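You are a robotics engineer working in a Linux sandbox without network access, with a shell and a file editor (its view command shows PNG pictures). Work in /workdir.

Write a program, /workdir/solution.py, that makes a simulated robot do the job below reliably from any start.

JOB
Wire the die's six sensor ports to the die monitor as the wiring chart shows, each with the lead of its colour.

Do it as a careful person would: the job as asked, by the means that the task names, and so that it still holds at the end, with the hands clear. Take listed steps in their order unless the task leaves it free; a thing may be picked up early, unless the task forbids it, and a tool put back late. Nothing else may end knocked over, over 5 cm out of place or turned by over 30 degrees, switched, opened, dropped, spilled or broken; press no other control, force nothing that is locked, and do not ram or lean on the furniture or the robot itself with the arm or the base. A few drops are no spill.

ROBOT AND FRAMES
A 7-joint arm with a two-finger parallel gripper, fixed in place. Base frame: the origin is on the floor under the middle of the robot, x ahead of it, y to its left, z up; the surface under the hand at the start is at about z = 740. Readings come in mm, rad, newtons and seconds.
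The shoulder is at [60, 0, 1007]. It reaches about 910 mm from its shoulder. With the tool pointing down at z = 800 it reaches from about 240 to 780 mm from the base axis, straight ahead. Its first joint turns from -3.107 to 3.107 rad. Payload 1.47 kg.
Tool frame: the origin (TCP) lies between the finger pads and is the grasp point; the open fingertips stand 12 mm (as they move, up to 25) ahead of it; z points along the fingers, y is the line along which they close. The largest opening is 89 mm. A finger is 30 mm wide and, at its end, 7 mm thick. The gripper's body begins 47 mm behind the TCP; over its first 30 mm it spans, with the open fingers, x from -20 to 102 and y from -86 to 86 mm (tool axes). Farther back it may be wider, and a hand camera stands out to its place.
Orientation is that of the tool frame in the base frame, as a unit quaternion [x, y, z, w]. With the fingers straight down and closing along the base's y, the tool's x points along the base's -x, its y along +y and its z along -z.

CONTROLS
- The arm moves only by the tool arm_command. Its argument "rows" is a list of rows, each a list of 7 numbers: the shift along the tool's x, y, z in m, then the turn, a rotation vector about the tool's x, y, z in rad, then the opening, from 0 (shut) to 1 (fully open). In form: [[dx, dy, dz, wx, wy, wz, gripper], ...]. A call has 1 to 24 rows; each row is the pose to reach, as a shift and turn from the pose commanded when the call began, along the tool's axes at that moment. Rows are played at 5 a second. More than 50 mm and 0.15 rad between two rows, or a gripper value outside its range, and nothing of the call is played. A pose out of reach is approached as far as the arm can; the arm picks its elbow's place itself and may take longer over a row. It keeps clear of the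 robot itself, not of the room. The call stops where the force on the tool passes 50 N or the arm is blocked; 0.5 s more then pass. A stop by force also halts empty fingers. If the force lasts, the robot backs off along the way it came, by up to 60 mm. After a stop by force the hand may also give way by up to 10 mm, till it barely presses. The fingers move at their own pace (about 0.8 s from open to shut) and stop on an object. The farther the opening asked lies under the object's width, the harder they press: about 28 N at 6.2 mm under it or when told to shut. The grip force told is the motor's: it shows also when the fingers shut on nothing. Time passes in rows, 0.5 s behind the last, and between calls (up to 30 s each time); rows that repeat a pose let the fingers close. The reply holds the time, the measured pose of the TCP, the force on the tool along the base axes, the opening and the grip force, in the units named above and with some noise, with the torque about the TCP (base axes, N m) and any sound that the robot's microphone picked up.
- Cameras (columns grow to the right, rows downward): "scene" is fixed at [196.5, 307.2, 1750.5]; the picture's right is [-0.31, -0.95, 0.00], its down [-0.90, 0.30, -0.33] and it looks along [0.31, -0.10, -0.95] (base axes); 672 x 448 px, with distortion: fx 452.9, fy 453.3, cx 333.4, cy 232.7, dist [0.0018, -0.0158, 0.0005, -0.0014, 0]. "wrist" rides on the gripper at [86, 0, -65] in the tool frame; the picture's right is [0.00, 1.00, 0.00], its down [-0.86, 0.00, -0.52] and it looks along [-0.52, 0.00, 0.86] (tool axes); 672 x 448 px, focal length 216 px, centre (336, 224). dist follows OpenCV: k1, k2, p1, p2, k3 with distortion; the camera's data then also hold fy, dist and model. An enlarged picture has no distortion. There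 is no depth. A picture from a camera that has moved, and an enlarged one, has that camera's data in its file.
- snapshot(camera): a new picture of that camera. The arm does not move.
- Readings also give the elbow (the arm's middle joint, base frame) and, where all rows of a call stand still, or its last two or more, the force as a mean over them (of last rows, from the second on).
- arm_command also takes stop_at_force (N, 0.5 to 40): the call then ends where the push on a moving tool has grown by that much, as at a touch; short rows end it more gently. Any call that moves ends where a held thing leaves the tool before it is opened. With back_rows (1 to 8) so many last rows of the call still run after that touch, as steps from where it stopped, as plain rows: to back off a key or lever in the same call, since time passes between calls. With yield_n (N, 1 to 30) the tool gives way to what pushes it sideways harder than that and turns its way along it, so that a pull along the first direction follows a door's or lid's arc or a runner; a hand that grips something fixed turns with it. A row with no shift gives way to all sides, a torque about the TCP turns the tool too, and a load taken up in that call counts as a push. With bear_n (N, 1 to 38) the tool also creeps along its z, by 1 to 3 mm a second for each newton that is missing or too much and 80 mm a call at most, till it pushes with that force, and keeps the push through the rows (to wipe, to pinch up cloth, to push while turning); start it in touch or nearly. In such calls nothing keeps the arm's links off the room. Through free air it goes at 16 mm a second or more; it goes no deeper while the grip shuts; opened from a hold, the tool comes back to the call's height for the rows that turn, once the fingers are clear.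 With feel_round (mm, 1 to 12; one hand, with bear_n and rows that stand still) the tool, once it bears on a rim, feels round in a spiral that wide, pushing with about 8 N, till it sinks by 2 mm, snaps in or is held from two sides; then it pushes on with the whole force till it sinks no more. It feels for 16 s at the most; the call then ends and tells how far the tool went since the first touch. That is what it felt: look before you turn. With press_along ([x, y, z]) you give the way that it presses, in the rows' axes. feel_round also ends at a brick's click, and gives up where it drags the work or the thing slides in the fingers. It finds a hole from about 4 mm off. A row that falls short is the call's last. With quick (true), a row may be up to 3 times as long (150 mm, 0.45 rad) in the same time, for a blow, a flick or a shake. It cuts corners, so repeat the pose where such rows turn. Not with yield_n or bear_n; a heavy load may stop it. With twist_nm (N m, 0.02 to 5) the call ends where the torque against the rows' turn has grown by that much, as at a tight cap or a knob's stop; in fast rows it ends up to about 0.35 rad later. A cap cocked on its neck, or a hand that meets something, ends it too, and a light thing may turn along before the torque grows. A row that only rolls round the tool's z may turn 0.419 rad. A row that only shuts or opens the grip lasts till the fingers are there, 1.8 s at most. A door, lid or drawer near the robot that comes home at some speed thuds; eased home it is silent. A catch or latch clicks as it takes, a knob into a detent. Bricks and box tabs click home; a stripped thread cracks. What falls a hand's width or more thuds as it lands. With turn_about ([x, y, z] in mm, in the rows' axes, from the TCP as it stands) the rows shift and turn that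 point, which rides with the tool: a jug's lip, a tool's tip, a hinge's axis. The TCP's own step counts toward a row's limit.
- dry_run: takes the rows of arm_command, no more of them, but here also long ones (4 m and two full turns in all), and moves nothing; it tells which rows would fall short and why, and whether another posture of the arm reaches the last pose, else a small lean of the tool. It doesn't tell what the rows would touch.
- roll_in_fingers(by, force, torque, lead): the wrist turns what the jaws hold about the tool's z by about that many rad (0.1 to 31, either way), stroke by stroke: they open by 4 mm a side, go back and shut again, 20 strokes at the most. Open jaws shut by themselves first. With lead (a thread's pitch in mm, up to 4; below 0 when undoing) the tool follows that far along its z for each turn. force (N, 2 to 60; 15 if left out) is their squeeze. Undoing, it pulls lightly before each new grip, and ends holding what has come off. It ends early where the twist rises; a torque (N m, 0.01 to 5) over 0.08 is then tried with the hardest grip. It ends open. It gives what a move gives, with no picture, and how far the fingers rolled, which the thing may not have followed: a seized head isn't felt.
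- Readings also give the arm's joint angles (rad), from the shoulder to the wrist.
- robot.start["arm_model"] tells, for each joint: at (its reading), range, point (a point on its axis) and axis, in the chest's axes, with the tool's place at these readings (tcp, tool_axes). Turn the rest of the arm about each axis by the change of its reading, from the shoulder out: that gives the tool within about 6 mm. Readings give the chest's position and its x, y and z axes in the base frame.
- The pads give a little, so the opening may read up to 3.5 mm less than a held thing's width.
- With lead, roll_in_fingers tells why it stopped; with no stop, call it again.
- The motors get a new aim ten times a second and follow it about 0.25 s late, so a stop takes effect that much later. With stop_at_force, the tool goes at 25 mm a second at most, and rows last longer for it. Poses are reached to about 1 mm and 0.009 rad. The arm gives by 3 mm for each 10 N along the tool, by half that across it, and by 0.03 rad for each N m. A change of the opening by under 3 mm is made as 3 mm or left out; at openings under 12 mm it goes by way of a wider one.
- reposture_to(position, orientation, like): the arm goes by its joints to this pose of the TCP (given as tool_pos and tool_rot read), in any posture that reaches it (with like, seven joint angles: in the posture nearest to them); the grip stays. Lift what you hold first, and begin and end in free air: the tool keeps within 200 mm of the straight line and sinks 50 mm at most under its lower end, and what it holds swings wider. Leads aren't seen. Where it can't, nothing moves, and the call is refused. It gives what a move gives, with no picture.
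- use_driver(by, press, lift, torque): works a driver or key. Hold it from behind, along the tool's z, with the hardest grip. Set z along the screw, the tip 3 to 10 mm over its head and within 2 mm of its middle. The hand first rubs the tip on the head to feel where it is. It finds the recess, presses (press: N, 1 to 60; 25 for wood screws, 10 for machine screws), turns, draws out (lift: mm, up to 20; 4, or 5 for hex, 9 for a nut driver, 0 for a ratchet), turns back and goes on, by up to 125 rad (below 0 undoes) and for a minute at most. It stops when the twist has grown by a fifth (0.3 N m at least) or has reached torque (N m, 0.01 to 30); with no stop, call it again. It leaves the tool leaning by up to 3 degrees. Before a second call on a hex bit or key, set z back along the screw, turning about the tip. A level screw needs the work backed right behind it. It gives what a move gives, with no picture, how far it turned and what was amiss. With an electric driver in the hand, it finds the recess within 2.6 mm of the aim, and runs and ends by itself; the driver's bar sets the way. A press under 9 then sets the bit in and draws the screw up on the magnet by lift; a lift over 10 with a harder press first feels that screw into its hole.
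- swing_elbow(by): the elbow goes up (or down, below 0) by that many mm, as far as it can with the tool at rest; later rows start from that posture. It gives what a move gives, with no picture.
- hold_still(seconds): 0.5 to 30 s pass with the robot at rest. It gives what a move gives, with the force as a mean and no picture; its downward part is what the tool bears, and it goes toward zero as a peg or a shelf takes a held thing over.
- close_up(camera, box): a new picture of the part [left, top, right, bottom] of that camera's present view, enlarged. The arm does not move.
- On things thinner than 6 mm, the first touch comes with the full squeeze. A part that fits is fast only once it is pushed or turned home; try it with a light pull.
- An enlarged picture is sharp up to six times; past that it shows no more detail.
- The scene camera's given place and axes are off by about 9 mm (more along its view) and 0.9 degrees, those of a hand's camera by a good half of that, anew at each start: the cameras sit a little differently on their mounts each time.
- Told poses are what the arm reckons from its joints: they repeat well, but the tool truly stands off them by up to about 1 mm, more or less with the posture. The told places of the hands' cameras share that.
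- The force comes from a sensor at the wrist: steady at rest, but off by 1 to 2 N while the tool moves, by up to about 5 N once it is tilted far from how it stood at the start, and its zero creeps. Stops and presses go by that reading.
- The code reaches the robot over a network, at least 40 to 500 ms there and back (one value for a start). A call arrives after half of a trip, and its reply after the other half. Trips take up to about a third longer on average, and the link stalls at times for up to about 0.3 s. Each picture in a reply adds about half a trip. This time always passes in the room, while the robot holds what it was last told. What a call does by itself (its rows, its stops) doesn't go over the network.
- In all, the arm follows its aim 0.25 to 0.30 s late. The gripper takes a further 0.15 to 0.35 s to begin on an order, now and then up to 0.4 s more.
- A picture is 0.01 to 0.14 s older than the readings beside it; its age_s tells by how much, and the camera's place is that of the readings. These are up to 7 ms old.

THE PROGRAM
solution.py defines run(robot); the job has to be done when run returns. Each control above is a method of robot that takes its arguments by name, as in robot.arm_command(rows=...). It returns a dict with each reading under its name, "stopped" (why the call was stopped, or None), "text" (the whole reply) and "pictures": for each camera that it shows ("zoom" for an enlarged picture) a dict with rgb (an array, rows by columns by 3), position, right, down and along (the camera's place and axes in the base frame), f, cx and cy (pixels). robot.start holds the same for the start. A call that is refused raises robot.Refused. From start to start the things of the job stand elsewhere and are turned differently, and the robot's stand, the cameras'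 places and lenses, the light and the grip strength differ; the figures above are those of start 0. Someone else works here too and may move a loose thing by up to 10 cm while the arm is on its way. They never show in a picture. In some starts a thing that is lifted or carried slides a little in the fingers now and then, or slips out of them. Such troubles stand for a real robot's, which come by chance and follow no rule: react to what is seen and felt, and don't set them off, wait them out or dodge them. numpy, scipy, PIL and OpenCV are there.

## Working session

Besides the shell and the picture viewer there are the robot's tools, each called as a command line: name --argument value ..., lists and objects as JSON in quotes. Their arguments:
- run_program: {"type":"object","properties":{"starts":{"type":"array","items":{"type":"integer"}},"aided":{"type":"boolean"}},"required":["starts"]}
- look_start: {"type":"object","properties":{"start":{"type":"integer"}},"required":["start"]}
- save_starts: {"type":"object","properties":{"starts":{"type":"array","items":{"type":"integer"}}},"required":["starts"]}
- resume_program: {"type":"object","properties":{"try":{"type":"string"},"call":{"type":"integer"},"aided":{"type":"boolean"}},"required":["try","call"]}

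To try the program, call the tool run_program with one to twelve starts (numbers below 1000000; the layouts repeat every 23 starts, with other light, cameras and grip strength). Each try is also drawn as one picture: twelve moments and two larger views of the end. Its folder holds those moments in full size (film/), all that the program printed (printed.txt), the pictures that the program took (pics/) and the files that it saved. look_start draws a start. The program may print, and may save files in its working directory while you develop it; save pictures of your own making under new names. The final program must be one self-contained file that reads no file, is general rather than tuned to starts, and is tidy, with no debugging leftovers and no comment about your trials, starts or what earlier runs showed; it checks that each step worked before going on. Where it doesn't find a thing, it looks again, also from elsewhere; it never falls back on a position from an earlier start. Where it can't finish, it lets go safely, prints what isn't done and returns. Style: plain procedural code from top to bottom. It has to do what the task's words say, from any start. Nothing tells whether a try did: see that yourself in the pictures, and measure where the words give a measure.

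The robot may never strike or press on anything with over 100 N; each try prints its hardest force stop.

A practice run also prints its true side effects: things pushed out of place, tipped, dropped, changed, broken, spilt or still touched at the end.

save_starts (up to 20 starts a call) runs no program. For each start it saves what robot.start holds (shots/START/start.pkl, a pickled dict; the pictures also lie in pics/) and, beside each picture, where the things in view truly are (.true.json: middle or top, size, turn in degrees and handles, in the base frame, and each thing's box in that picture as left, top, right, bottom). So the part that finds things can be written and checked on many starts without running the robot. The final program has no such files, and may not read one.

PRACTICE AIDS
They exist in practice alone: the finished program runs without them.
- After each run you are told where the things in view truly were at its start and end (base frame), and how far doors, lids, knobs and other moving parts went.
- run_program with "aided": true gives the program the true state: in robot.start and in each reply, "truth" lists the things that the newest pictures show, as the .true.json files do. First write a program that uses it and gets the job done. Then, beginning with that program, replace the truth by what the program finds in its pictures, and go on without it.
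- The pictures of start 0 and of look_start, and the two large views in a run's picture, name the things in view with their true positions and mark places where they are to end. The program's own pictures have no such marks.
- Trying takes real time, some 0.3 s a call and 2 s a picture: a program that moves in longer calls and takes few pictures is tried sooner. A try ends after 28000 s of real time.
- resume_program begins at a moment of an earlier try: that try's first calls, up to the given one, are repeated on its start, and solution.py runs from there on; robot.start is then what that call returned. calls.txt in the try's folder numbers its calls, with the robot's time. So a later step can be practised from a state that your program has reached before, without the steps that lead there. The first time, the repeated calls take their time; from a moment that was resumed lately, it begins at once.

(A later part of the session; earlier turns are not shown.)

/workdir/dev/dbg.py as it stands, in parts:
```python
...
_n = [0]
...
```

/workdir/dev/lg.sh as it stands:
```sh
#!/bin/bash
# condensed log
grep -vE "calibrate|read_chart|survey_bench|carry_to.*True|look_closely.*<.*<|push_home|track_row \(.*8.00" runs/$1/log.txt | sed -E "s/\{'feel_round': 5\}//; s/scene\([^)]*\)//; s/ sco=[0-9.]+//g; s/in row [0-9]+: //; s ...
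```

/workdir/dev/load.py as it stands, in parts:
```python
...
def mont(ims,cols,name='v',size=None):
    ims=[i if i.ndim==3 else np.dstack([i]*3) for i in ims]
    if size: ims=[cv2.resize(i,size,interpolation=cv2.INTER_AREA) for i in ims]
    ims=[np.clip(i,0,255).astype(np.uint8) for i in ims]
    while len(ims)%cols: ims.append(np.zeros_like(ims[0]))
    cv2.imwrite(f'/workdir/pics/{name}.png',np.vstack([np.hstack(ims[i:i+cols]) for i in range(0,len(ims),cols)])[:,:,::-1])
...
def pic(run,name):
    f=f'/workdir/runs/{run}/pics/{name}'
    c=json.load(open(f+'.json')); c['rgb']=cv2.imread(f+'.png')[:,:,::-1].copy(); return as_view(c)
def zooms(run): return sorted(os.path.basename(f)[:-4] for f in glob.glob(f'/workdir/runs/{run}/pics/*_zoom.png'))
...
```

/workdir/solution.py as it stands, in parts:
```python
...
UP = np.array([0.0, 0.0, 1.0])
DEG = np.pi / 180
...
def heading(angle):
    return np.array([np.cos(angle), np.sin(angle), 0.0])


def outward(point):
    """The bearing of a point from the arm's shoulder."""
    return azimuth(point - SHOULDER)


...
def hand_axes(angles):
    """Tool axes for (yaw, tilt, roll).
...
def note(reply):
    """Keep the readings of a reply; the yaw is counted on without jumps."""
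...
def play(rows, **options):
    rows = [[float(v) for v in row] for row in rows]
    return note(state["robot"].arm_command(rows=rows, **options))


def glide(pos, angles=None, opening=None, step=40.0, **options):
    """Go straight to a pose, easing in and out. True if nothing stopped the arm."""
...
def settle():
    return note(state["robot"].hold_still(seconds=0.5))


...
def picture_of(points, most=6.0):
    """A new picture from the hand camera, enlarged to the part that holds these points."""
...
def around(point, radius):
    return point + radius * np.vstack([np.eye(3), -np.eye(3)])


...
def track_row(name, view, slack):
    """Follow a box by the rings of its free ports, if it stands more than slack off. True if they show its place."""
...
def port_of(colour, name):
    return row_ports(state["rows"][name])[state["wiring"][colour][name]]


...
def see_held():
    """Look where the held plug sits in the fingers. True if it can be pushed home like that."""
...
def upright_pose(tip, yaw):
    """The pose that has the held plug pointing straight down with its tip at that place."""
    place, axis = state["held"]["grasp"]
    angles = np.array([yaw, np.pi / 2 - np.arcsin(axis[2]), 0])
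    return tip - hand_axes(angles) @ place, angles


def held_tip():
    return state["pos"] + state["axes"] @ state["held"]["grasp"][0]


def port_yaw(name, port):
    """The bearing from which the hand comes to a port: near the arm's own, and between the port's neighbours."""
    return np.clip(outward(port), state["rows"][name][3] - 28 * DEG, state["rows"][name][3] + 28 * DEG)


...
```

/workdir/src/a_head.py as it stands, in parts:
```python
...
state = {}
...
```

View /workdir/runs/015_start10/film.png

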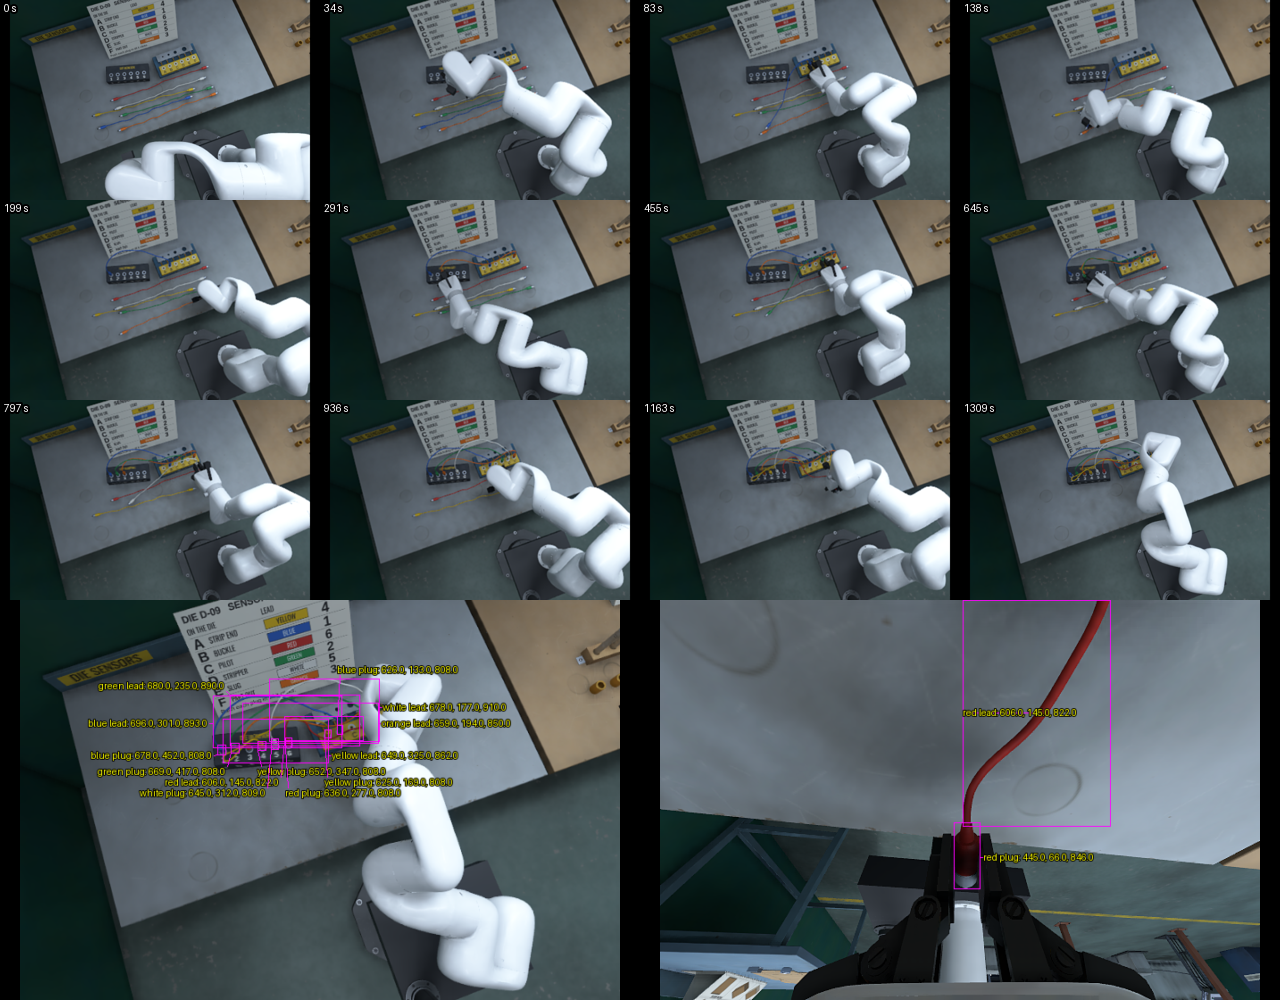

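```bash
cd /workdir && for s in 10 0 2; do echo == $s; dev/lg.sh 015_start$s 165 | grep -vE "take .*True|plug_in.*True" | sed -E "s/ pos \[[^]]*\]//; s/w 14.. stop //; s/it sank and bears again, or is held from t/sank/"; done
```

```text
== 10
25 34s survey_ports () -> True ('[-4.2 -3.7 -3.8 0.5 0.2 0.2]', '([626.6 79.6 789.6 1.6 0.1], [659.4 366.7 789.4 -14.9 0.1])')
38 50s choose () -> (<blue [431. 96.2 747.5] -90>, die) 
53 76s see_held () -> True [-28.8 0.8 39.4] tilt 24.5 match 0.72
58 102s press (18) -> False tip-port [ 0. 1. -8.] F [2.0, -7.8, 6.3] w 15.7 stop heard None
59 104s press (20) -> True tip-port [ 2.4 0.2 -13.3] F [1.2, -9.6, 15.1] w 15.4 stop heard snap
72 124s choose () -> (<blue [396.4 451.6 747.5] 127>, monitor) 
86 154s track_row (monitor, view, 0.00) -> False ([626.9 79.6 789.6 0. 0. ], [659.4 366.7 789.4 -0.3 0. ])
87 154s see_held () -> True [-26.2 1. 38.3] tilt 25.2 match 0.72
92 166s press (18) -> True tip-port [ 5.3 -0.8 -8.5] F [1.6, -0.8, -0.2] sank heard snap
101 182s choose () -> (<orange [397.1 -44.8 747.5] -90>, die) 
116 209s see_held () -> True [-29. 0.8 39.8] tilt 24.9 match 0.72
121 221s press (18) -> True tip-port [ 5.6 -1.6 -10. ] F [2.3, -0.9, -1.1] sank heard snap
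130 237s choose () -> (<orange [416.2 388.6 747.5] 127>, monitor) 
145 265s see_held () -> True [-26.2 0.8 38.2] tilt 25.0 match 0.79
150 291s press (18) -> False tip-port [ 1.9 -0.3 -7. ] F [-1.2, -5.7, 8.9] w 15.4 stop heard None
151 293s press (20) -> False tip-port [ 4.8 0.1 -7.5] F [-2.0, -7.8, 19.2] w 15.4 stop heard None
152 295s press (26) -> False tip-port [ 6.1 -0.1 -10.1] F [-2.1, -7.8, 24.4] heard None
166 311s see_held () -> False [-21.6 0.8 35.5] tilt 23.4 match 0.74
168 316s plug_in (monitor) -> False 
174 330s lay ([423. 318.2 747.5], [-0.53 0.85 -0. ]) -> True 
179 335s choose () -> (<orange [421.1 323.9 747.5] 158>, monitor) 
194 361s see_held () -> True [-27. 0.8 39.3] tilt 27.6 match 0.79
199 387s press (18) -> False tip-port [ 0.7 0.5 -6.1] F [2.0, -7.5, 6.6] w 15.7 stop heard None
200 389s press (20) -> False tip-port [ 3.9 0.5 -7.5] F [0.0, -9.9, 19.4] w 15.7 stop heard None
201 391s press (26) -> True tip-port [ 5.1 0. -11.8] F [-2.3, -11.4, 25.0] w 15.4 stop heard snap
217 415s choose () -> (<green [446.1 -39.9 747.5] -90>, die) 
232 443s see_held () -> True [-26.1 0.9 38.3] tilt 25.0 match 0.71
237 455s press (18) -> True tip-port [ 3.8 -1.2 -8.9] F [0.9, -1.3, 0.3] sank heard snap
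246 470s choose () -> (<green [461.2 428.7 747.5] 112>, monitor) 
261 498s see_held () -> True [-26.2 0.9 38.4] tilt 25.0 match 0.77
266 524s press (18) -> False tip-port [ 3.4 -1.1 -7.9] F [-0.4, -3.5, 6.7] heard None
267 526s press (20) -> False tip-port [ 5.4 -0.8 -8.4] F [-1.7, -5.2, 19.2] heard None
268 529s press (26) -> False tip-port [ 6.8 -0.3 -9.3] F [-4.6, -7.0, 25.3] heard None
282 545s see_held () -> True [-23.1 0.8 34.6] tilt 22.2 match 0.73
287 571s press (18) -> False tip-port [ 2.1 -0.8 -6.1] F [-5.8, -6.8, 8.2] w 15.4 stop heard None
288 573s press (20) -> False tip-port [ 5.1 -0.6 -7.2] F [-6.8, -8.7, 19.4] heard None
289 575s press (26) -> False tip-port [ 6.4 -0.5 -8. ] F [-5.3, -8.6, 24.5] w 15.4 stop heard None
303 591s see_held () -> False [-21.3 0.7 30.4] tilt 15.8 match 0.70
305 596s plug_in (monitor) -> False 
311 611s lay ([423.1 393.1 747.5], [-0.52 0.85 -0. ]) -> True 
316 616s choose () -> (<green [432.5 388.7 747.5] 135>, monitor) 
331 645s see_held () -> True [-25.7 0.9 38.3] tilt 24.9 match 0.78
336 671s press (18) -> False tip-port [ 2.9 -0.9 -7.4] F [0.8, 0.0, 7.3] w 15.4 stop heard None
337 673s press (20) -> False tip-port [ 5.8 -0. -8.4] F [-1.2, -1.6, 19.8] heard None
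338 676s press (26) -> False tip-port [ 5.9 0. -14.2] F [-3.8, -2.5, 25.4] heard None
347 687s glide ([655.2 413.1 839.2]) {'stop_at_force': 10} -> False ('pos [652.5 412.3 819.2] F [-0.1, -0.6, 4.5] force heard None', [0.949, 0.995, -0.17
352 691s see_held () -> False [-14.6 0.9 38.1] tilt 40.6 match 0.70
354 696s plug_in (monitor) -> False 
360 711s lay ([423.1 393.1 747.5], [-0.52 0.85 -0. ]) -> True 
365 716s choose () -> (<green [424.5 398.3 747.5] 165>, monitor) 
380 743s see_held () -> True [-25.1 0.9 38.4] tilt 24.8 match 0.77
385 756s press (18) -> True tip-port [ 2.5 -0. -9. ] F [1.3, -1.1, -0.7] sank heard snap
394 771s choose () -> (<white [508.3 -19.6 747.5] -90>, die) 
409 798s see_held () -> True [-28.1 0.8 39.1] tilt 24.4 match 0.71
414 811s press (18) -> True tip-port [ 6.3 -1.1 -9.5] F [1.7, -1.1, -0.6] sank heard snap
423 826s choose () -> (<white [510.5 397.7 747.5] 120>, None) 
438 856s lay ([407.5 347.2 747.5], [-0.57 0.82 -0. ]) -> True 
443 862s choose () -> (<white [406. 351.4 747.5] 127>, monitor) 
458 890s see_held () -> True [-26.2 1. 38.6] tilt 25.2 match 0.70
463 917s press (18) -> True tip-port [ 9.4 0. -9.2] F [1.3, -0.2, -0.4] sank heard snap
472 932s choose () -> (<yellow [471.1 65.2 747.5] -90>, die) 
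487 959s see_held () -> True [-28.6 0.9 39.8] tilt 24.7 match 0.73
492 972s press (18) -> True tip-port [ 8.2 0.5 -10.1] F [1.1, -1.3, 0.0] sank heard snap
501 988s choose () -> (<yellow [509. 570. 747.5] 105>, monitor) 
516 1022s see_held () -> True [-27.3 0.9 38.9] tilt 24.7 match 0.79
521 1048s press (18) -> False tip-port [-0.7 -0.2 -7.2] F [0.5, -1.8, 7.1] heard None
522 1050s press (20) -> True tip-port [ 0.6 -0.3 -12.3] F [-3.3, -3.8, 19.7] heard snap
537 1072s choose () -> (<red [558.8 474.2 747.5] 90>, monitor) 
552 1107s track_row (monitor, view, 0.00) -> False ([626.7 79.7 789.6 0. 0. ], [658.9 364.7 789.4 -0.3 0. ])
553 1107s see_held () -> True [-26.2 0.8 38.4] tilt 25.4 match 0.78
558 1119s press (18) -> True tip-port [ 4.1 -0.6 -8.6] F [1.5, -0.6, 0.5] sank heard snap
567 1134s choose () -> (<red [ 556.8 -144.8 747.5] -90>, die) 
578 1165s REFUSED reposture_to [538.1 82.5 878.6] it found no way there; nothing moved
581 1170s track_row (die, view, 0.00) -> False ([626.7 79.7 789.6 0. 0. ], [658.9 364.7 789.4 -0.3 0. ])
582 1170s see_held () -> False [-30.4 0.8 19.9] tilt -0.8 match 0.72
582 1170s REFUSED reposture_to [493.4 75. 891.8] it found no way there; nothing moved
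583 1174s REFUSED reposture_to [448.8 67.1 864.6] it found no way there; nothing moved
584 1177s plug_in (die) -> False 
590 1194s lay ([497.8 -87.8 747.5], [-0.35 -0.94 -0. ]) -> True 
595 1201s choose () -> (<red [ 506. -107.8 747.5] -135>, None) 
610 1229s lay ([497.8 -87.8 747.5], [-0.35 -0.94 -0. ]) -> True 
615 1235s choose () -> (<red [497.2 -97.6 747.5] -128>, None) 
630 1263s lay ([497.8 -87.8 747.5], [-0.35 -0.94 -0. ]) -> True 
635 1269s choose () -> (<red [500.4 -94.7 747.5] -113>, die) 
646 1297s REFUSED reposture_to [538.1 82.5 878.6] it found no way there; nothing moved
649 1302s track_row (die, view, 0.00) -> False ([626.7 79.7 789.6 0. 0. ], [658.9 364.7 789.4 -0.3 0. ])
650 1302s see_held () -> False [-29.3 0.9 20.3] tilt 1.0 match 0.73
650 1302s REFUSED reposture_to [493.6 74.8 891.7] it found no way there; nothing moved
651 1306s REFUSED reposture_to [448.8 67.1 864.6] it found no way there; nothing moved
652 1309s plug_in (die) -> False 
== 0
25 39s survey_ports () -> True ('[ 0.02 1.19 3.33 -0.1 -0.12 -0.12]', '([676.5 -10.1 789.6 -2.5 -0.4], [706.1 261.7 789.6 -9.7 -0.1])')
38 56s choose () -> (<blue [ 429.3 -107.2 747.7] -90>, die) 
53 88s see_held () -> True [-27.5 0.6 38.2] tilt 24.8 match 0.75
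58 101s press (18) -> True tip-port [ 5.5 -0.4 -9.6] F [0.4, -0.1, 0.4] sank heard snap
67 117s choose () -> (<blue [434.3 368.6 747.7] 135>, monitor) 
82 148s see_held () -> True [-27.5 0.7 38.4] tilt 24.6 match 0.74
87 162s press (18) -> True tip-port [ 5.5 0.2 -9.8] F [0.8, -0.2, 0.4] sank heard snap
96 178s choose () -> (<orange [ 476.3 -148.3 747.7] -90>, die) 
111 207s see_held () -> True [-29.8 0.6 40.1] tilt 23.5 match 0.79
116 221s press (18) -> True tip-port [ 6.8 -1.8 -10. ] F [1.1, -0.3, 0.0] sank heard snap
125 238s choose () -> (<orange [466.2 304.7 747.7] 120>, monitor) 
140 267s see_held () -> True [-27.7 0.6 37.9] tilt 24.7 match 0.77
145 281s press (18) -> True tip-port [ 3.6 0.5 -8.8] F [1.7, 0.4, -0.5] sank heard snap
154 297s choose () -> (<yellow [537.1 340.3 747.7] 82>, monitor) 
170 330s see_held () -> True [-27.7 0.7 38.6] tilt 25.0 match 0.76
175 356s press (18) -> False tip-port [-0.8 -1.6 -7.5] F [2.7, 2.1, 6.7] w 15.2 stop heard None
176 358s press (20) -> True tip-port [ 1.3 -0.4 -13. ] F [0.5, 1.6, 18.5] heard snap
191 382s choose () -> (<yellow [ 502.3 -148.7 747.7] -135>, die) 
206 416s see_held () -> True [-28.2 0.6 39. ] tilt 24.9 match 0.75
211 432s press (18) -> False tip-port [ 6.9 -0. -4.5] F [1.8, 0.2, -0.4] sank heard None
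212 435s press (20) -> False tip-port [ 9.8 0.1 -5.2] F [-7.7, -1.1, 19.1] heard None
213 437s press (26) -> False tip-port [10.2 0.1 -5.2] F [-11.5, -0.9, 23.9] heard None
227 454s see_held () -> True [-31.6 0.6 30.7] tilt 11.1 match 0.75
232 480s press (18) -> False tip-port [-4.7 -0.8 -7.1] F [-1.0, -0.7, 8.6] heard None
233 482s press (20) -> False tip-port [-3.4 -1.2 -7.2] F [-5.4, -1.1, 20.2] heard None
234 485s press (26) -> False tip-port [-2.3 -1.3 -7.6] F [-2.5, -1.1, 2.7] the arm was blocked (forearm on something heard None
243 495s see_held () -> True [-27.8 0.6 33.9] tilt 18.1 match 0.77
248 521s press (18) -> False tip-port [ 2.8 -0.5 -5.9] F [-6.6, 0.2, 8.0] heard None
249 523s press (20) -> False tip-port [ 4.3 -0.5 -7.2] F [-10.7, -0.8, 18.3] heard None
250 526s press (26) -> False tip-port [ 5. -0.5 -7.6] F [-13.4, -1.1, 25.2] heard None
261 543s plug_in (die) -> False 
267 559s lay ([486.3 -79.5 747.7], [-0.56 -0.83 -0. ]) -> True 
272 565s choose () -> (<yellow [479. -72.6 747.7] -128>, die) 
287 595s see_held () -> True [-29.1 0.6 38.9] tilt 24.4 match 0.75
292 610s press (18) -> False tip-port [ 8.1 0.2 -5.3] F [1.5, 0.7, 1.5] sank heard None
293 613s press (20) -> False tip-port [10.7 0.5 -6. ] F [-6.1, -0.8, 19.0] heard None
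294 615s press (26) -> False tip-port [11.3 0.7 -6.7] F [-10.4, -0.8, 23.3] heard None
307 630s see_held () -> True [-30.6 0.6 30.1] tilt 10.7 match 0.74
312 643s press (18) -> False tip-port [ 0.9 -0.6 -5.6] F [-3.3, -1.0, -0.1] the arm was blocked (forearm on something heard None
313 644s press (20) -> False tip-port [ 0.9 -0.6 -5.3] F [-2.1, 0.2, 3.2] the arm was blocked (forearm on something heard None
314 645s press (26) -> False tip-port [ 1. -0.7 -5.2] F [-1.9, 0.2, 2.6] the arm was blocked (forearm on something heard None
323 655s see_held () -> True [-30.8 0.6 31.2] tilt 12.0 match 0.77
328 668s press (18) -> False tip-port [ 0.8 -0.8 -6.4] F [7.7, 0.9, -2.9] the arm was blocked (forearm on something heard None
329 669s press (20) -> False tip-port [ 0.9 -0.7 -6.3] F [6.8, 2.0, -2.1] the arm was blocked (forearm on something heard None
330 670s press (26) -> False tip-port [ 1.1 -0.7 -6.2] F [5.9, 1.9, -1.5] the arm was blocked (forearm on something heard None
335 680s plug_in (die) -> False 
341 696s lay ([486.4 -79.4 747.7], [-0.56 -0.83 -0. ]) -> True 
346 702s choose () -> (<yellow [480.7 -78.2 747.7] -98>, die) 
361 732s see_held () -> True [-27.8 0.5 38.6] tilt 25.0 match 0.69
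366 744s press (18) -> False tip-port [ 3.2 -1. -4.4] F [2.3, 0.1, 1.4] sank heard None
367 746s press (20) -> False tip-port [ 7. -0.3 -5.3] F [-3.5, 0.0, 19.5] heard None
368 749s press (26) -> False tip-port [ 8.5 -0.3 -5.7] F [-5.1, -0.4, 25.1] heard None
381 764s see_held () -> True [-29.2 0.6 34.8] tilt 18.9 match 0.68
386 775s press (18) -> False tip-port [ 2.7 -0.6 -4.5] F [1.1, 0.5, 1.8] sank heard None
387 778s press (20) -> False tip-port [ 5.4 -0.3 -6.1] F [-3.9, -0.9, 18.6] heard None
388 780s press (26) -> False tip-port [ 6. -0.2 -6.1] F [-7.2, -1.0, 25.6] heard None
401 795s see_held () -> True [-30.5 0.5 30.5] tilt 11.8 match 0.72
406 808s press (18) -> False tip-port [ 0.7 -0.8 -5.4] F [-1.2, -0.6, 11.3] sank heard None
407 810s press (20) -> False tip-port [ 0.7 -0.8 -5.2] F [6.8, 1.6, -2.5] the arm was blocked (forearm on something heard None
408 811s press (26) -> False tip-port [ 0.6 -0.8 -4.7] F [-2.1, 0.3, 2.6] the arm was blocked (forearm on something heard None
413 821s plug_in (die) -> False 
419 837s lay ([486.4 -79.4 747.7], [-0.56 -0.83 -0. ]) -> True 
424 842s choose () -> (<yellow [484. -78.5 747.7] -75>, die) 
439 874s see_held () -> True [-28.4 0.6 39.1] tilt 25.1 match 0.67
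444 885s press (18) -> False tip-port [ 4.5 -0.1 -4.9] F [1.5, -0.4, 2.2] sank heard None
445 888s press (20) -> False tip-port [ 8.4 0.1 -5.8] F [-3.8, 0.0, 19.3] heard None
446 890s press (26) -> False tip-port [ 9.5 0.3 -6. ] F [-5.3, -0.6, 25.5] heard None
459 905s see_held () -> True [-30.6 0.6 34.3] tilt 17.0 match 0.69
464 916s press (18) -> False tip-port [ 2.3 -0.6 -5.6] F [0.7, 0.0, 0.8] sank heard None
465 919s press (20) -> False tip-port [ 5.6 -0.6 -6.1] F [-7.0, -1.0, 20.7] heard None
466 921s press (26) -> False tip-port [ 6.6 -0.4 -7.4] F [-7.5, -1.4, 26.6] heard None
479 937s see_held () -> False [-30.6 0.6 29.2] tilt 9.5 match 0.72
481 943s plug_in (die) -> False 
487 959s lay ([486.6 -79.4 747.7], [-0.56 -0.83 -0. ]) -> True 
492 965s choose () -> (<yellow [485.2 -78.7 747.7] -75>, die) 
507 996s see_held () -> True [-28.5 0.6 38.9] tilt 25.0 match 0.69
512 1008s press (18) -> False tip-port [ 4.9 -0.7 -4.8] F [1.6, 0.2, 1.9] sank heard None
513 1011s press (20) -> False tip-port [ 8.7 -0.2 -5.8] F [-3.6, -0.1, 20.3] heard None
514 1013s press (26) -> False tip-port [ 9.5 -0.1 -6. ] F [-4.7, -0.3, 25.5] heard None
527 1028s see_held () -> True [-29.7 0.5 32.5] tilt 15.7 match 0.71
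532 1040s press (18) -> False tip-port [ 1.5 -0.5 -4.4] F [1.0, 0.0, 1.8] sank heard None
533 1042s press (20) -> False tip-port [ 3.6 -0.4 -5.9] F [-5.7, -0.9, 19.3] heard None
534 1045s press (26) -> False tip-port [ 4.5 -0.3 -6.1] F [-6.8, -1.4, 25.6] heard None
546 1060s track_row (die, view, 0.00) -> False ([677.1 -10.4 789.6 -0. -0. ], [706.1 261.5 789.6 -0.2 -0. ])
547 1060s see_held () -> False [-29.7 0.6 28.6] tilt 10.0 match 0.75
549 1066s plug_in (die) -> False 
== 2
25 35s survey_ports () -> True ('[-6.2 -2.3 3. -0.7 0.1 -0.1]', '([577.8 -9.4 790.5 3.4 -0. ], [586.4 264.8 790.8 -1.9 -0.2])')
38 50s choose () -> (<blue [317.1 431.7 748.6] 90>, monitor) 
54 81s see_held () -> True [-26.9 0.6 38.1] tilt 24.3 match 0.81
59 92s press (18) -> True tip-port [ 4.8 0.6 -9.8] F [0.4, 0.2, -0.3] sank heard snap
68 107s choose () -> (<blue [356.2 -6.2 748.6] -135>, die) 
83 132s see_held () -> True [-22.8 0.3 36.4] tilt 24.7 match 0.77
88 144s press (18) -> True tip-port [ 2.5 -0.9 -9. ] F [0.9, 0.4, -0.2] sank heard snap
97 159s choose () -> (<orange [ 349.2 -154.1 748.6] -90>, die) 
112 186s see_held () -> True [-29.7 0.5 39.5] tilt 24.8 match 0.79
117 198s press (18) -> True tip-port [ 6.2 -2.7 -10.2] F [0.9, -0.1, 0.1] sank heard snap
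126 213s choose () -> (<orange [372.8 307.9 748.6] 120>, monitor) 
141 240s see_held () -> True [-23.9 0.5 38. ] tilt 25.1 match 0.82
146 251s press (18) -> True tip-port [ 3.8 0.1 -9.4] F [0.8, 0.5, 0.0] sank heard snap
155 266s choose () -> (<green [ 398.9 -116.3 748.6] -90>, die) 
170 293s see_held () -> True [-27.8 0.5 38.8] tilt 24.5 match 0.77
175 304s press (18) -> True tip-port [ 5.3 -1.6 -10.5] F [1.2, 0.5, -0.3] sank heard snap
184 319s choose () -> (<green [412.6 344.9 748.6] 127>, monitor) 
199 345s see_held () -> True [-24.6 0.7 40.1] tilt 24.6 match 0.70
204 358s press (18) -> True tip-port [ 5.5 1. -9.4] F [0.7, 1.3, -0.3] sank heard snap
213 373s choose () -> (<yellow [465.4 334.2 748.6] 75>, monitor) 
229 402s see_held () -> True [-27. 0.6 38.6] tilt 25.2 match 0.80
234 413s press (18) -> True tip-port [ 3.4 0.1 -9.1] F [1.9, 1.1, -0.8] sank heard snap
243 428s choose () -> (<yellow [ 422.4 -178.2 748.6] -113>, die) 
258 460s see_held () -> True [-28.8 0.5 39.5] tilt 24.6 match 0.77
263 484s press (18) -> False tip-port [ 5.1 -1. -7.1] F [-0.8, -0.8, 6.5] heard None
264 486s press (20) -> False tip-port [ 7.7 -0.5 -8.4] F [-1.7, -1.1, 18.8] heard None
265 488s press (26) -> False tip-port [ 8.7 -0.7 -9.1] F [-3.7, -1.3, 25.1] heard None
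278 501s see_held () -> True [-27.8 0.5 34.2] tilt 17.3 match 0.77
283 526s press (18) -> False tip-port [ 4.2 -1. -7. ] F [0.9, 1.1, 5.0] heard None
284 528s press (20) -> False tip-port [ 4.2 -1. -8.1] F [-3.3, 0.6, 19.7] heard None
285 530s press (26) -> False tip-port [ 4.8 -1.2 -8.7] F [-4.6, 0.2, 25.2] heard None
291 537s glide ([552.2 77.6 843.4]) {'stop_at_force': 10} -> False ('pos [551.7 77.7 821.1] F [-0.1, 0.4, 5.5] force heard None', [0.159, 0.815, 0.056, 2
296 540s see_held () -> True [-21.5 0.5 41. ] tilt 32.1 match 0.82
301 550s press (18) -> False tip-port [ 1.5 -1.4 -4.5] F [0.5, 0.1, 1.2] sank heard None
302 553s press (20) -> False tip-port [ 5.3 -1. -5.6] F [-2.9, -0.1, 20.0] heard None
303 555s press (26) -> False tip-port [ 7.4 -0.5 -6.5] F [-2.0, -0.3, 24.6] heard None
312 567s plug_in (die) -> False 
318 583s lay ([ 422.2 -107.3 748.6], [-0.42 -0.91 -0. ]) -> True 
323 588s choose () -> (<yellow [412.8 -96.7 748.6] -113>, die) 
338 617s see_held () -> True [-29.5 0.6 40.1] tilt 25.2 match 0.77
343 630s press (18) -> False tip-port [ 6.4 -0.3 -4.2] F [0.6, -0.4, 3.8] sank heard None
344 632s press (20) -> False tip-port [10.4 0.3 -7.2] F [-2.1, -1.3, 19.0] heard None
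345 634s press (26) -> False tip-port [10.7 0.3 -7.2] F [-4.2, -1.7, 25.9] heard None
358 647s see_held () -> True [-31.4 0.6 31.6] tilt 12.6 match 0.78
363 673s press (18) -> False tip-port [-2. -0.9 -5.7] F [-3.9, -1.7, 7.7] heard None
364 674s press (20) -> False tip-port [-1. -0.8 -5.7] F [-2.1, 0.6, -1.6] the arm was blocked (hand on something out heard None
365 676s press (26) -> False tip-port [-0.7 -0.9 -5.6] F [-2.0, 1.5, 0.9] the arm was blocked (hand on something out heard None
368 680s REFUSED reposture_to [498.9 69.7 898. ] it found no way there; nothing moved
372 682s see_held () -> True [-29.1 0.5 33.8] tilt 16.0 match 0.80
377 692s press (18) -> False tip-port [ 2.6 -1.2 -3.6] F [-0.8, 0.1, 3.8] sank heard None
378 695s press (20) -> False tip-port [ 4.2 -1.5 -5.3] F [-5.3, 0.1, 19.0] heard None
379 697s press (26) -> False tip-port [ 6. -0.6 -6. ] F [-3.2, 1.1, 26.3] heard None
388 708s REFUSED reposture_to [449.3 61.3 883.3] it found no way there; nothing moved
389 710s REFUSED reposture_to [394.2 52.6 865.5] it found no way there; nothing moved
390 713s plug_in (die) -> False 
396 728s lay ([ 422.1 -107.2 748.6], [-0.42 -0.91 -0. ]) -> True 
401 735s choose () -> (<yellow [ 422.3 -113.7 748.6] -98>, die) 
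416 764s see_held () -> True [-29.8 0.4 39.8] tilt 24.6 match 0.71
421 777s press (18) -> False tip-port [ 6. -0.6 -4.3] F [-0.4, -0.8, 4.1] sank heard None
422 780s press (20) -> False tip-port [10.5 -0.1 -7.2] F [-0.9, -0.8, 16.8] heard None
423 782s press (26) -> False tip-port [11.1 0.1 -7.1] F [-4.4, -1.4, 26.0] heard None
434 793s see_held () -> True [-30.7 0.5 30.2] tilt 11.6 match 0.78
439 804s press (18) -> False tip-port [ 1.6 -0.9 -4.1] F [-0.2, 0.0, 1.7] sank heard None
440 806s press (20) -> False tip-port [ 1.7 -0.7 -5.2] F [-6.9, 0.1, 19.3] heard None
441 809s press (26) -> False tip-port [ 2.7 -0.7 -5.9] F [-7.5, 0.0, 25.5] heard None
448 817s REFUSED reposture_to [499.5 69.8 896.6] it found no way there; nothing moved
452 820s see_held () -> False [-31.5 0.6 29.5] tilt 9.0 match 0.83
452 820s REFUSED reposture_to [446.8 61.4 901. ] it found no way there; nothing moved
453 823s REFUSED reposture_to [394.1 53. 865.5] it found no way there; nothing moved
454 825s plug_in (die) -> False 
460 841s lay ([ 422. -106.9 748.6], [-0.42 -0.91 -0. ]) -> True 
465 849s choose () -> (<yellow [ 411.5 -115.4 748.6] -75>, die) 
480 879s see_held () -> True [-28.3 0.5 38.8] tilt 24.9 match 0.74
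485 889s press (18) -> False tip-port [ 2.6 -0.8 -4.6] F [1.3, 0.0, 1.2] sank heard None
486 891s press (20) -> False tip-port [ 6.7 -0.5 -6.3] F [-0.1, -0.5, 18.7] heard None
487 893s press (26) -> False tip-port [ 8.3 -0.5 -6.5] F [-1.7, -0.7, 25.6] heard None
498 904s see_held () -> True [-29.3 0.5 35. ] tilt 18.9 match 0.77
503 929s press (18) -> False tip-port [ 2.3 -0.7 -6. ] F [-4.1, -4.0, 7.5] heard None
504 931s press (20) -> False tip-port [ 4.8 -0.7 -7.4] F [-5.1, -4.8, 20.1] heard None
505 933s press (26) -> False tip-port [ 6.1 -0.5 -8. ] F [-6.7, -5.1, 25.4] heard None
516 944s see_held () -> True [-28.4 0.5 30.2] tilt 11.5 match 0.76
521 958s press (18) -> False tip-port [ 1.8 -0.3 -4.9] F [0.5, 0.5, 0.8] sank heard None
522 960s press (20) -> False tip-port [ 2.1 -0.6 -5. ] F [-10.2, 0.7, 20.3] heard None
523 963s press (26) -> False tip-port [ 2.3 -0.6 -5.1] F [-10.8, 0.6, 24.9] heard None
532 974s REFUSED reposture_to [448.9 61.7 881.2] it found no way there; nothing moved
533 977s REFUSED reposture_to [394.1 53.1 865.5] it found no way there; nothing moved
534 979s plug_in (die) -> False 
540 995s lay ([ 422. -106.8 748.6], [-0.42 -0.91 -0. ]) -> True 
542 996s HEARD reposture_to pop
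545 1002s choose () -> (<yellow [ 423.1 -132.2 748.6] -45>, die) 
561 1034s see_held () -> True [-28.4 0.4 38.1] tilt 23.7 match 0.73
566 1047s press (18) -> False tip-port [ 2.2 -0.7 -6.3] F [2.0, 0.2, -1.0] sank heard None
567 1049s press (20) -> False tip-port [ 4.2 -0.5 -6.1] F [-5.9, -0.9, 18.4] heard None
568 1052s press (26) -> False tip-port [ 5.1 -0.3 -6.2] F [-6.6, -1.0, 24.9] heard None
582 1066s see_held () -> True [-29.6 0.5 34.6] tilt 17.9 match 0.76
587 1090s press (18) -> False tip-port [-3.8 -1.6 -6.7] F [-2.2, 1.4, 7.4] heard None
588 1092s press (20) -> False tip-port [-2.3 -2. -6.7] F [-3.6, 0.4, 19.2] heard None
589 1095s press (26) -> False tip-port [-1.3 -1.7 -7.7] F [-3.3, 0.3, 24.9] heard None
600 1105s see_held () -> True [-26.1 0.5 36.2] tilt 22.4 match 0.78
605 1118s press (18) -> False tip-port [ 2.3 -0.9 -5.4] F [0.2, 0.0, 0.4] sank heard None
606 1120s press (20) -> False tip-port [ 4.4 -0.5 -5.4] F [-7.4, -0.9, 19.1] heard None
607 1123s press (26) -> False tip-port [ 5.4 -0.2 -5.6] F [-8.6, -0.2, 24.3] heard None
618 1141s plug_in (die) -> False 
```

```bash
cd /workdir && cat >> dev/load.py <<'E'
def at_call(run,n):
    calls=[int(l.split()[0]) for l in open(f'/workdir/runs/{run}/calls.txt') if 'close_up' in l]
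    zs=sorted(zooms(run),key=lambda s:int(s.split('_')[0]))
    k=max(i for i,c in enumerate(calls) if c<=n)
    return pic(run,zs[k])
def restore(run,n):
    snaps,cam,model=pickle.load(open(f'/workdir/runs/{run}/snaps.pkl','rb'))
    state.update(snaps[min(k for k in snaps if k>=n)]); state['camera']=cam
def show(items,cols=3,size=(600,400),gain=1.4):
    ims=[]
    for run,n in items:
        im=np.clip(at_call(run,n)['rgb']*gain,0,255).astype(np.uint8); cv2.putText(im,f'{run[4:]} {n}',(5,25),0,0.8,(255,0,255),2); ims.append(im)
    mont(ims,cols,size=size)
E
python3 -c "
exec(open('/workdir/dev/load.py').read())
show([('015_start0',205),('015_start0',286),('015_start0',360),('015_start2',257),('015_start2',337),('015_start2',560),('015_start10',86),('015_start10',144),('015_start10',260)])"
```

```text
(no output)
```

View /workdir/pics/v.png

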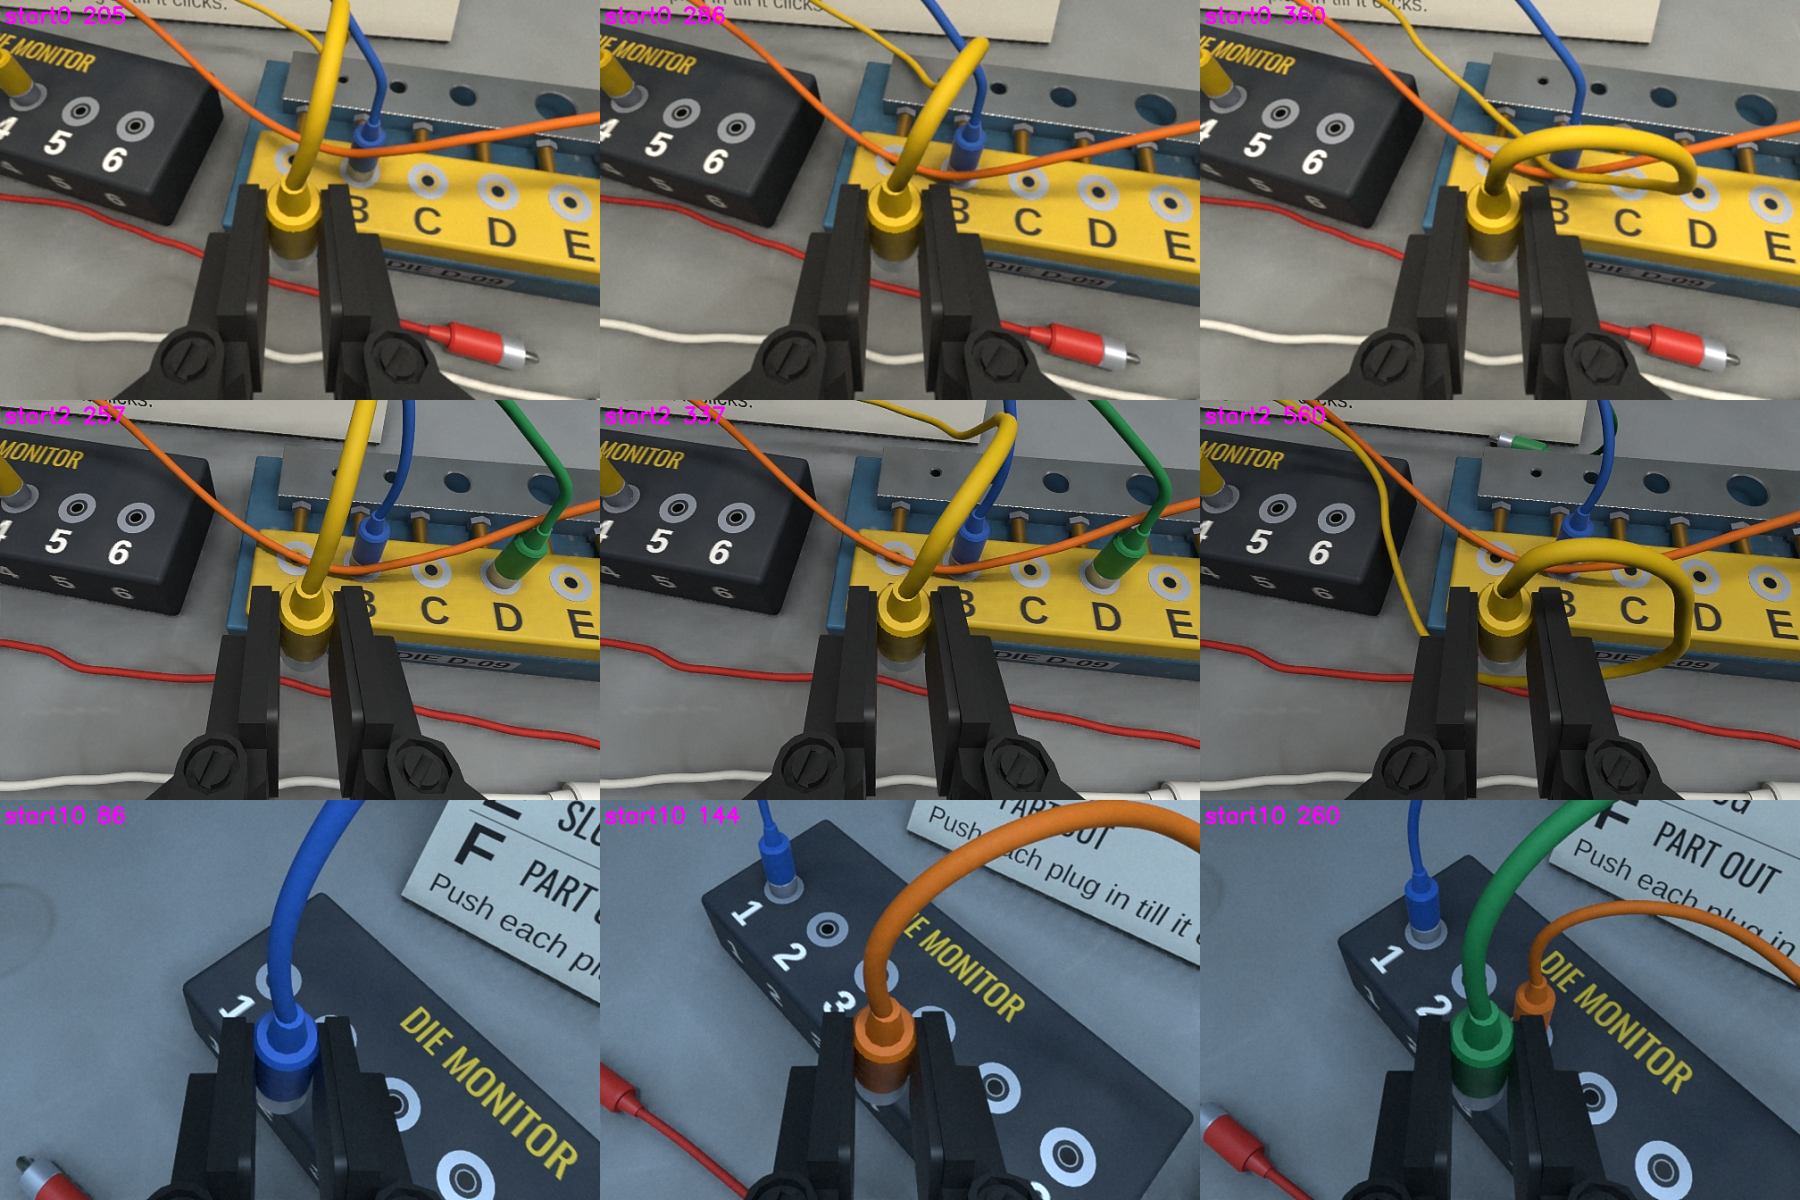

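```bash
cd /workdir && sed -n '50,58p' runs/015_start10/calls.txt | cut -c1-100; cat >> dev/dbg.py <<'E'
def _resume(robot, run, n):
    snaps, cam, model = _pk.load(open('/workdir/runs/%s/snaps.pkl' % run, 'rb'))
    state.update(snaps[n]); state.update(robot=robot, camera=cam, model=model); _n[0] = n
    note(robot.start)
E
cat > dev/exp5.py <<'E'
def _main(robot):
    _resume(robot, '015_start10', 51)
    name='die'; colour=state['held']['colour']
    track_row(name, picture_of(around(port_of(colour,name), 110)), 0.0)
    port=port_of(colour,name); see_held(); yaw=port_yaw(name,port)
    glide(*upright_pose(port - 45 * heading(yaw) + 25 * UP, yaw))
    pos,ang=upright_pose(port + 2 * UP, yaw)
    glide(pos+8*UP,ang); glide(pos,ang)
    F0=np.array(settle()['contact_force']); ax=state['axes'].copy()
    for k in range(22):
        d=ax.T@(-1.0*UP if k<10 else -1.5*UP)/1000
        r=play([[*d,0,0,0,state['grip']]]*3)
        print(k,'tip',np.round(held_tip()-port,1),'ang',np.round((state['angles']-ang)/DEG,1),'F',np.round(r['contact_force']-F0,1),'M',r['moment'],r['width'],r.get('heard'),r['stopped'])
        if r.get('heard') or r['contact_force'][2]>28: break
    print(r['text'])
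E
cat src/*.py dev/dbg.py dev/exp5.py > solution.py
```

```text
50 75.3 s reposture_to
51 76.5 s hold_still
52 76.7 s close_up
53 77.0 s close_up
54 78.7 s arm_command
55 81.5 s arm_command
56 82.8 s arm_command
57 84.0 s hold_still
58 101.7 s arm_command
```

resume_program --try "runs/015_start10" --call 51

```text
start 10: the program ran to its end; ended at 104 s after 22 calls; force stops 0; side effects: ds blue lead b is still touched; picture: runs/016_start10/film.png
truly, at the start (base frame, mm): yellow lead middle [489.0, 328.0, 743.0]; yellow plug middle [508.0, 599.0, 747.0], turned -4.0 degrees; yellow plug middle [469.0, 57.0, 747.0], turned 176.0 degrees; blue lead middle [432.0, 339.0, 743.0]; blue plug middle [433.0, 591.0, 747.0], turned 180.0 degrees; blue plug middle [431.0, 87.0, 747.0], turned 0.0 degrees; red lead middle [562.0, 209.0, 743.0]; red plug middle [558.0, 481.0, 747.0], turned 1.0 degrees; red plug middle [564.0, -63.0, 747.0], turned -179.0 degrees; green lead middle [451.0, 208.0, 743.0]; green plug middle [458.0, 459.0, 747.0], turned -2.0 degrees; green plug middle [443.0, -44.0, 747.0], turned 179.0 degrees; white lead middle [506.0, 227.0, 743.0]; white plug middle [505.0, 478.0, 747.0], turned 0.0 degrees; white plug middle [508.0, -25.0, 747.0], turned -179.0 degrees; orange lead middle [394.0, 219.0, 743.0]
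truly, at the end (base frame, mm): yellow lead middle [489.0, 328.0, 743.0]; yellow plug middle [508.0, 599.0, 747.0], turned -4.0 degrees; blue lead middle [549.0, 284.0, 799.0]; blue plug middle [394.0, 456.0, 747.0], turned 33.0 degrees; blue plug middle [627.0, 133.0, 809.0], turned -170.0 degrees; red lead middle [562.0, 209.0, 743.0]; red plug middle [558.0, 481.0, 747.0], turned 1.0 degrees; red plug middle [564.0, -63.0, 747.0], turned -179.0 degrees; green lead middle [452.0, 207.0, 743.0]; green plug middle [473.0, 458.0, 748.0], turned 173.0 degrees; white lead middle [506.0, 227.0, 743.0]; white plug middle [505.0, 478.0, 747.0], turned 0.0 degrees; white plug middle [508.0, -25.0, 747.0], turned -179.0 degrees; orange lead middle [392.0, 219.0, 744.0]; orange plug middle [368.0, 490.0, 747.0], turned 8.0 degrees; sensor die middle [654.0, 80.0, 765.0], turned -88.0 degrees
0 tip [-0.  -0.1  0.6] ang [ 0.  -0.1 -0.1] F [ 0.   0.  -0.3] M [0.07, 0.0, 0.13] 14.7 None None
1 tip [ 0.4 -0.1 -0.3] ang [ 0.  -0.1 -0.1] F [ 0.5  0.1 -0.1] M [0.06, 0.0, 0.12] 14.7 None None
2 tip [ 0.8 -0.3 -0.7] ang [-0.   0.2 -0.1] F [-0.1 -0.2  2.3] M [0.06, -0.04, 0.12] 15.4 None None
3 tip [ 0.8 -0.5 -1.1] ang [-0.1  0.2 -0.2] F [ 0.2 -0.1  2.6] M [0.07, -0.07, 0.13] 15.4 None None
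4 tip [ 0.9 -0.4 -1.5] ang [ 0.   0.3 -0.1] F [-0.2 -0.3  3.4] M [0.08, -0.09, 0.14] 15.4 None None
5 tip [ 0.8 -0.3 -1.3] ang [ 0.   0.3 -0.1] F [-0.3 -0.3  4.2] M [0.07, -0.06, 0.14] 15.4 None None
6 tip [ 0.9 -0.5 -2.3] ang [-0.   0.4 -0.1] F [-0.5 -0.4  5.1] M [0.07, -0.08, 0.14] 15.4 None None
7 tip [ 1.6 -0.8 -2.6] ang [-0.1  0.6 -0.3] F [-0.8 -0.6  6.8] M [0.06, -0.1, 0.12] 15.4 None None
8 tip [ 1.7 -0.7 -2.7] ang [-0.1  0.7 -0.3] F [-0.2 -0.7  7.1] M [0.06, -0.13, 0.12] 15.4 None None
9 tip [ 1.7 -0.6 -3.5] ang [-0.1  0.7 -0.3] F [-0.4 -0.8  7.2] M [0.08, -0.17, 0.13] 15.4 None None
10 tip [ 2.  -0.7 -3.9] ang [-0.2  0.8 -0.2] F [-0.5 -0.9  9.4] M [0.06, -0.15, 0.11] 15.4 None None
11 tip [ 2.8 -0.8 -4.1] ang [-0.1  1.1 -0.3] F [-0.1 -0.9 10.6] M [0.06, -0.18, 0.11] 14.7 None None
12 tip [ 3.1 -0.9 -4.4] ang [-0.2  1.2 -0.3] F [-0.3 -1.3 12.1] M [0.06, -0.2, 0.12] 14.7 None None
13 tip [ 3.5 -1.  -4.8] ang [-0.2  1.2 -0.3] F [-0.6 -1.5 13.4] M [0.07, -0.22, 0.13] 14.7 None None
14 tip [ 3.5 -0.9 -5.1] ang [-0.3  1.5 -0.2] F [-0.3 -2.  14.6] M [0.08, -0.29, 0.16] 14.7 None None
15 tip [ 3.9 -0.6 -9.2] ang [-0.2  1.4 -0.3] F [ 1.5 -1.5 11.3] M [0.08, -0.34, 0.13] 14.7 snap None
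time: 103.4
tool_pos: [604.8, 128.6, 821.8]
tool_rot: [0.829, 0.097, 0.547, -0.061]
contact_force: [2.0, -2.5, 11.0]
mean force: [2.2, -2.43, 10.94]
moment: [0.08, -0.34, 0.13]
width: 14.7
gripper_force: 22.2
joint angles: [0.23, 0.717, 0.007, 2.443, 0.01, -1.183, -0.01]
elbow: [286.0, 53.0, 1193.1]
joints allow a turn about the tool's z of: [5.061, -5.061]
chest position: [-0.5, -0.0, 1006.9]
chest axes: [[1.0, 0.0, 0.0002], [0.0, 1.0, 0.0001], [-0.0002, -0.0001, 1.0]]
heard: snap
plugged 0 bad 0 real 14
```

```bash
cd /workdir && cat > dev/exp5.py <<'E'
def _main(robot):
    _resume(robot, '015_start10', 51)
    name='die'; colour=state['held']['colour']
    track_row(name, picture_of(around(port_of(colour,name), 110)), 0.0)
    port=port_of(colour,name); see_held(); yaw=port_yaw(name,port)
    glide(*upright_pose(port - 45 * heading(yaw) + 25 * UP, yaw))
    for off in ((0,0),(2,0),(-2,0),(0,2),(0,-2),(3,0),(-3,0),(0,3),(0,-3),(0,4.5),(0,0.01)):
        aim=port+[*off,0]
        pos,ang=upright_pose(aim + 2.5 * UP, yaw)
        glide(pos+8*UP,ang); glide(pos,ang)
        F0=np.array(settle()['contact_force']); out=[]; F=np.zeros(3); fw=heading(outward(port))
        for k in range(12):
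            ax=state['axes']; step=2.5 if k<4 else 3.5
            err=(aim-held_tip())@fw
            d=-step*UP+fw*(0.8*err-0.2*step*(k>0))+0.15*(F@np.cross(UP,fw))*np.cross(UP,fw)
            turn=Rotation.from_matrix(ax.T@hand_axes(ang)).as_rotvec()*[0,0.8,0]
            r=play([[*(ax.T@d/1000),*turn,state['grip']]]*3,turn_about=state['held']['grasp'][0].tolist())
            F=r['contact_force']-F0
            out.append('%s|%s'%(np.round(held_tip()-port,1),np.round(F)))
            if r.get('heard') or F[2]>(9 if off!=(0,0.01) else 28): break
        print(off,r.get('heard'),' '.join(out[1:]).replace('. ',' ').replace('  ',' '))
        if r.get('heard'): break
        glide(state['pos']+15*UP); see_held(); print('   tilt %.1f'%(np.arcsin(state['held']['grasp'][1][2])/DEG),state['held']['grasp'][0])
    out=[]
    for k in range(20):
        ax=state['axes']; d=2.5*(UP+0.2*fw)
        r=play([[*(ax.T@d/1000),0,0,0,state['grip']]]*3); out.append('%.1f:%.0f%s'%((held_tip()-port)[2],r['contact_force'][2]-F0[2],r.get('heard') or ''))
        if r.get('heard'): break
    print(out)
E
cat src/*.py dev/dbg.py dev/exp5.py > solution.py
```

```text
(no output)
```

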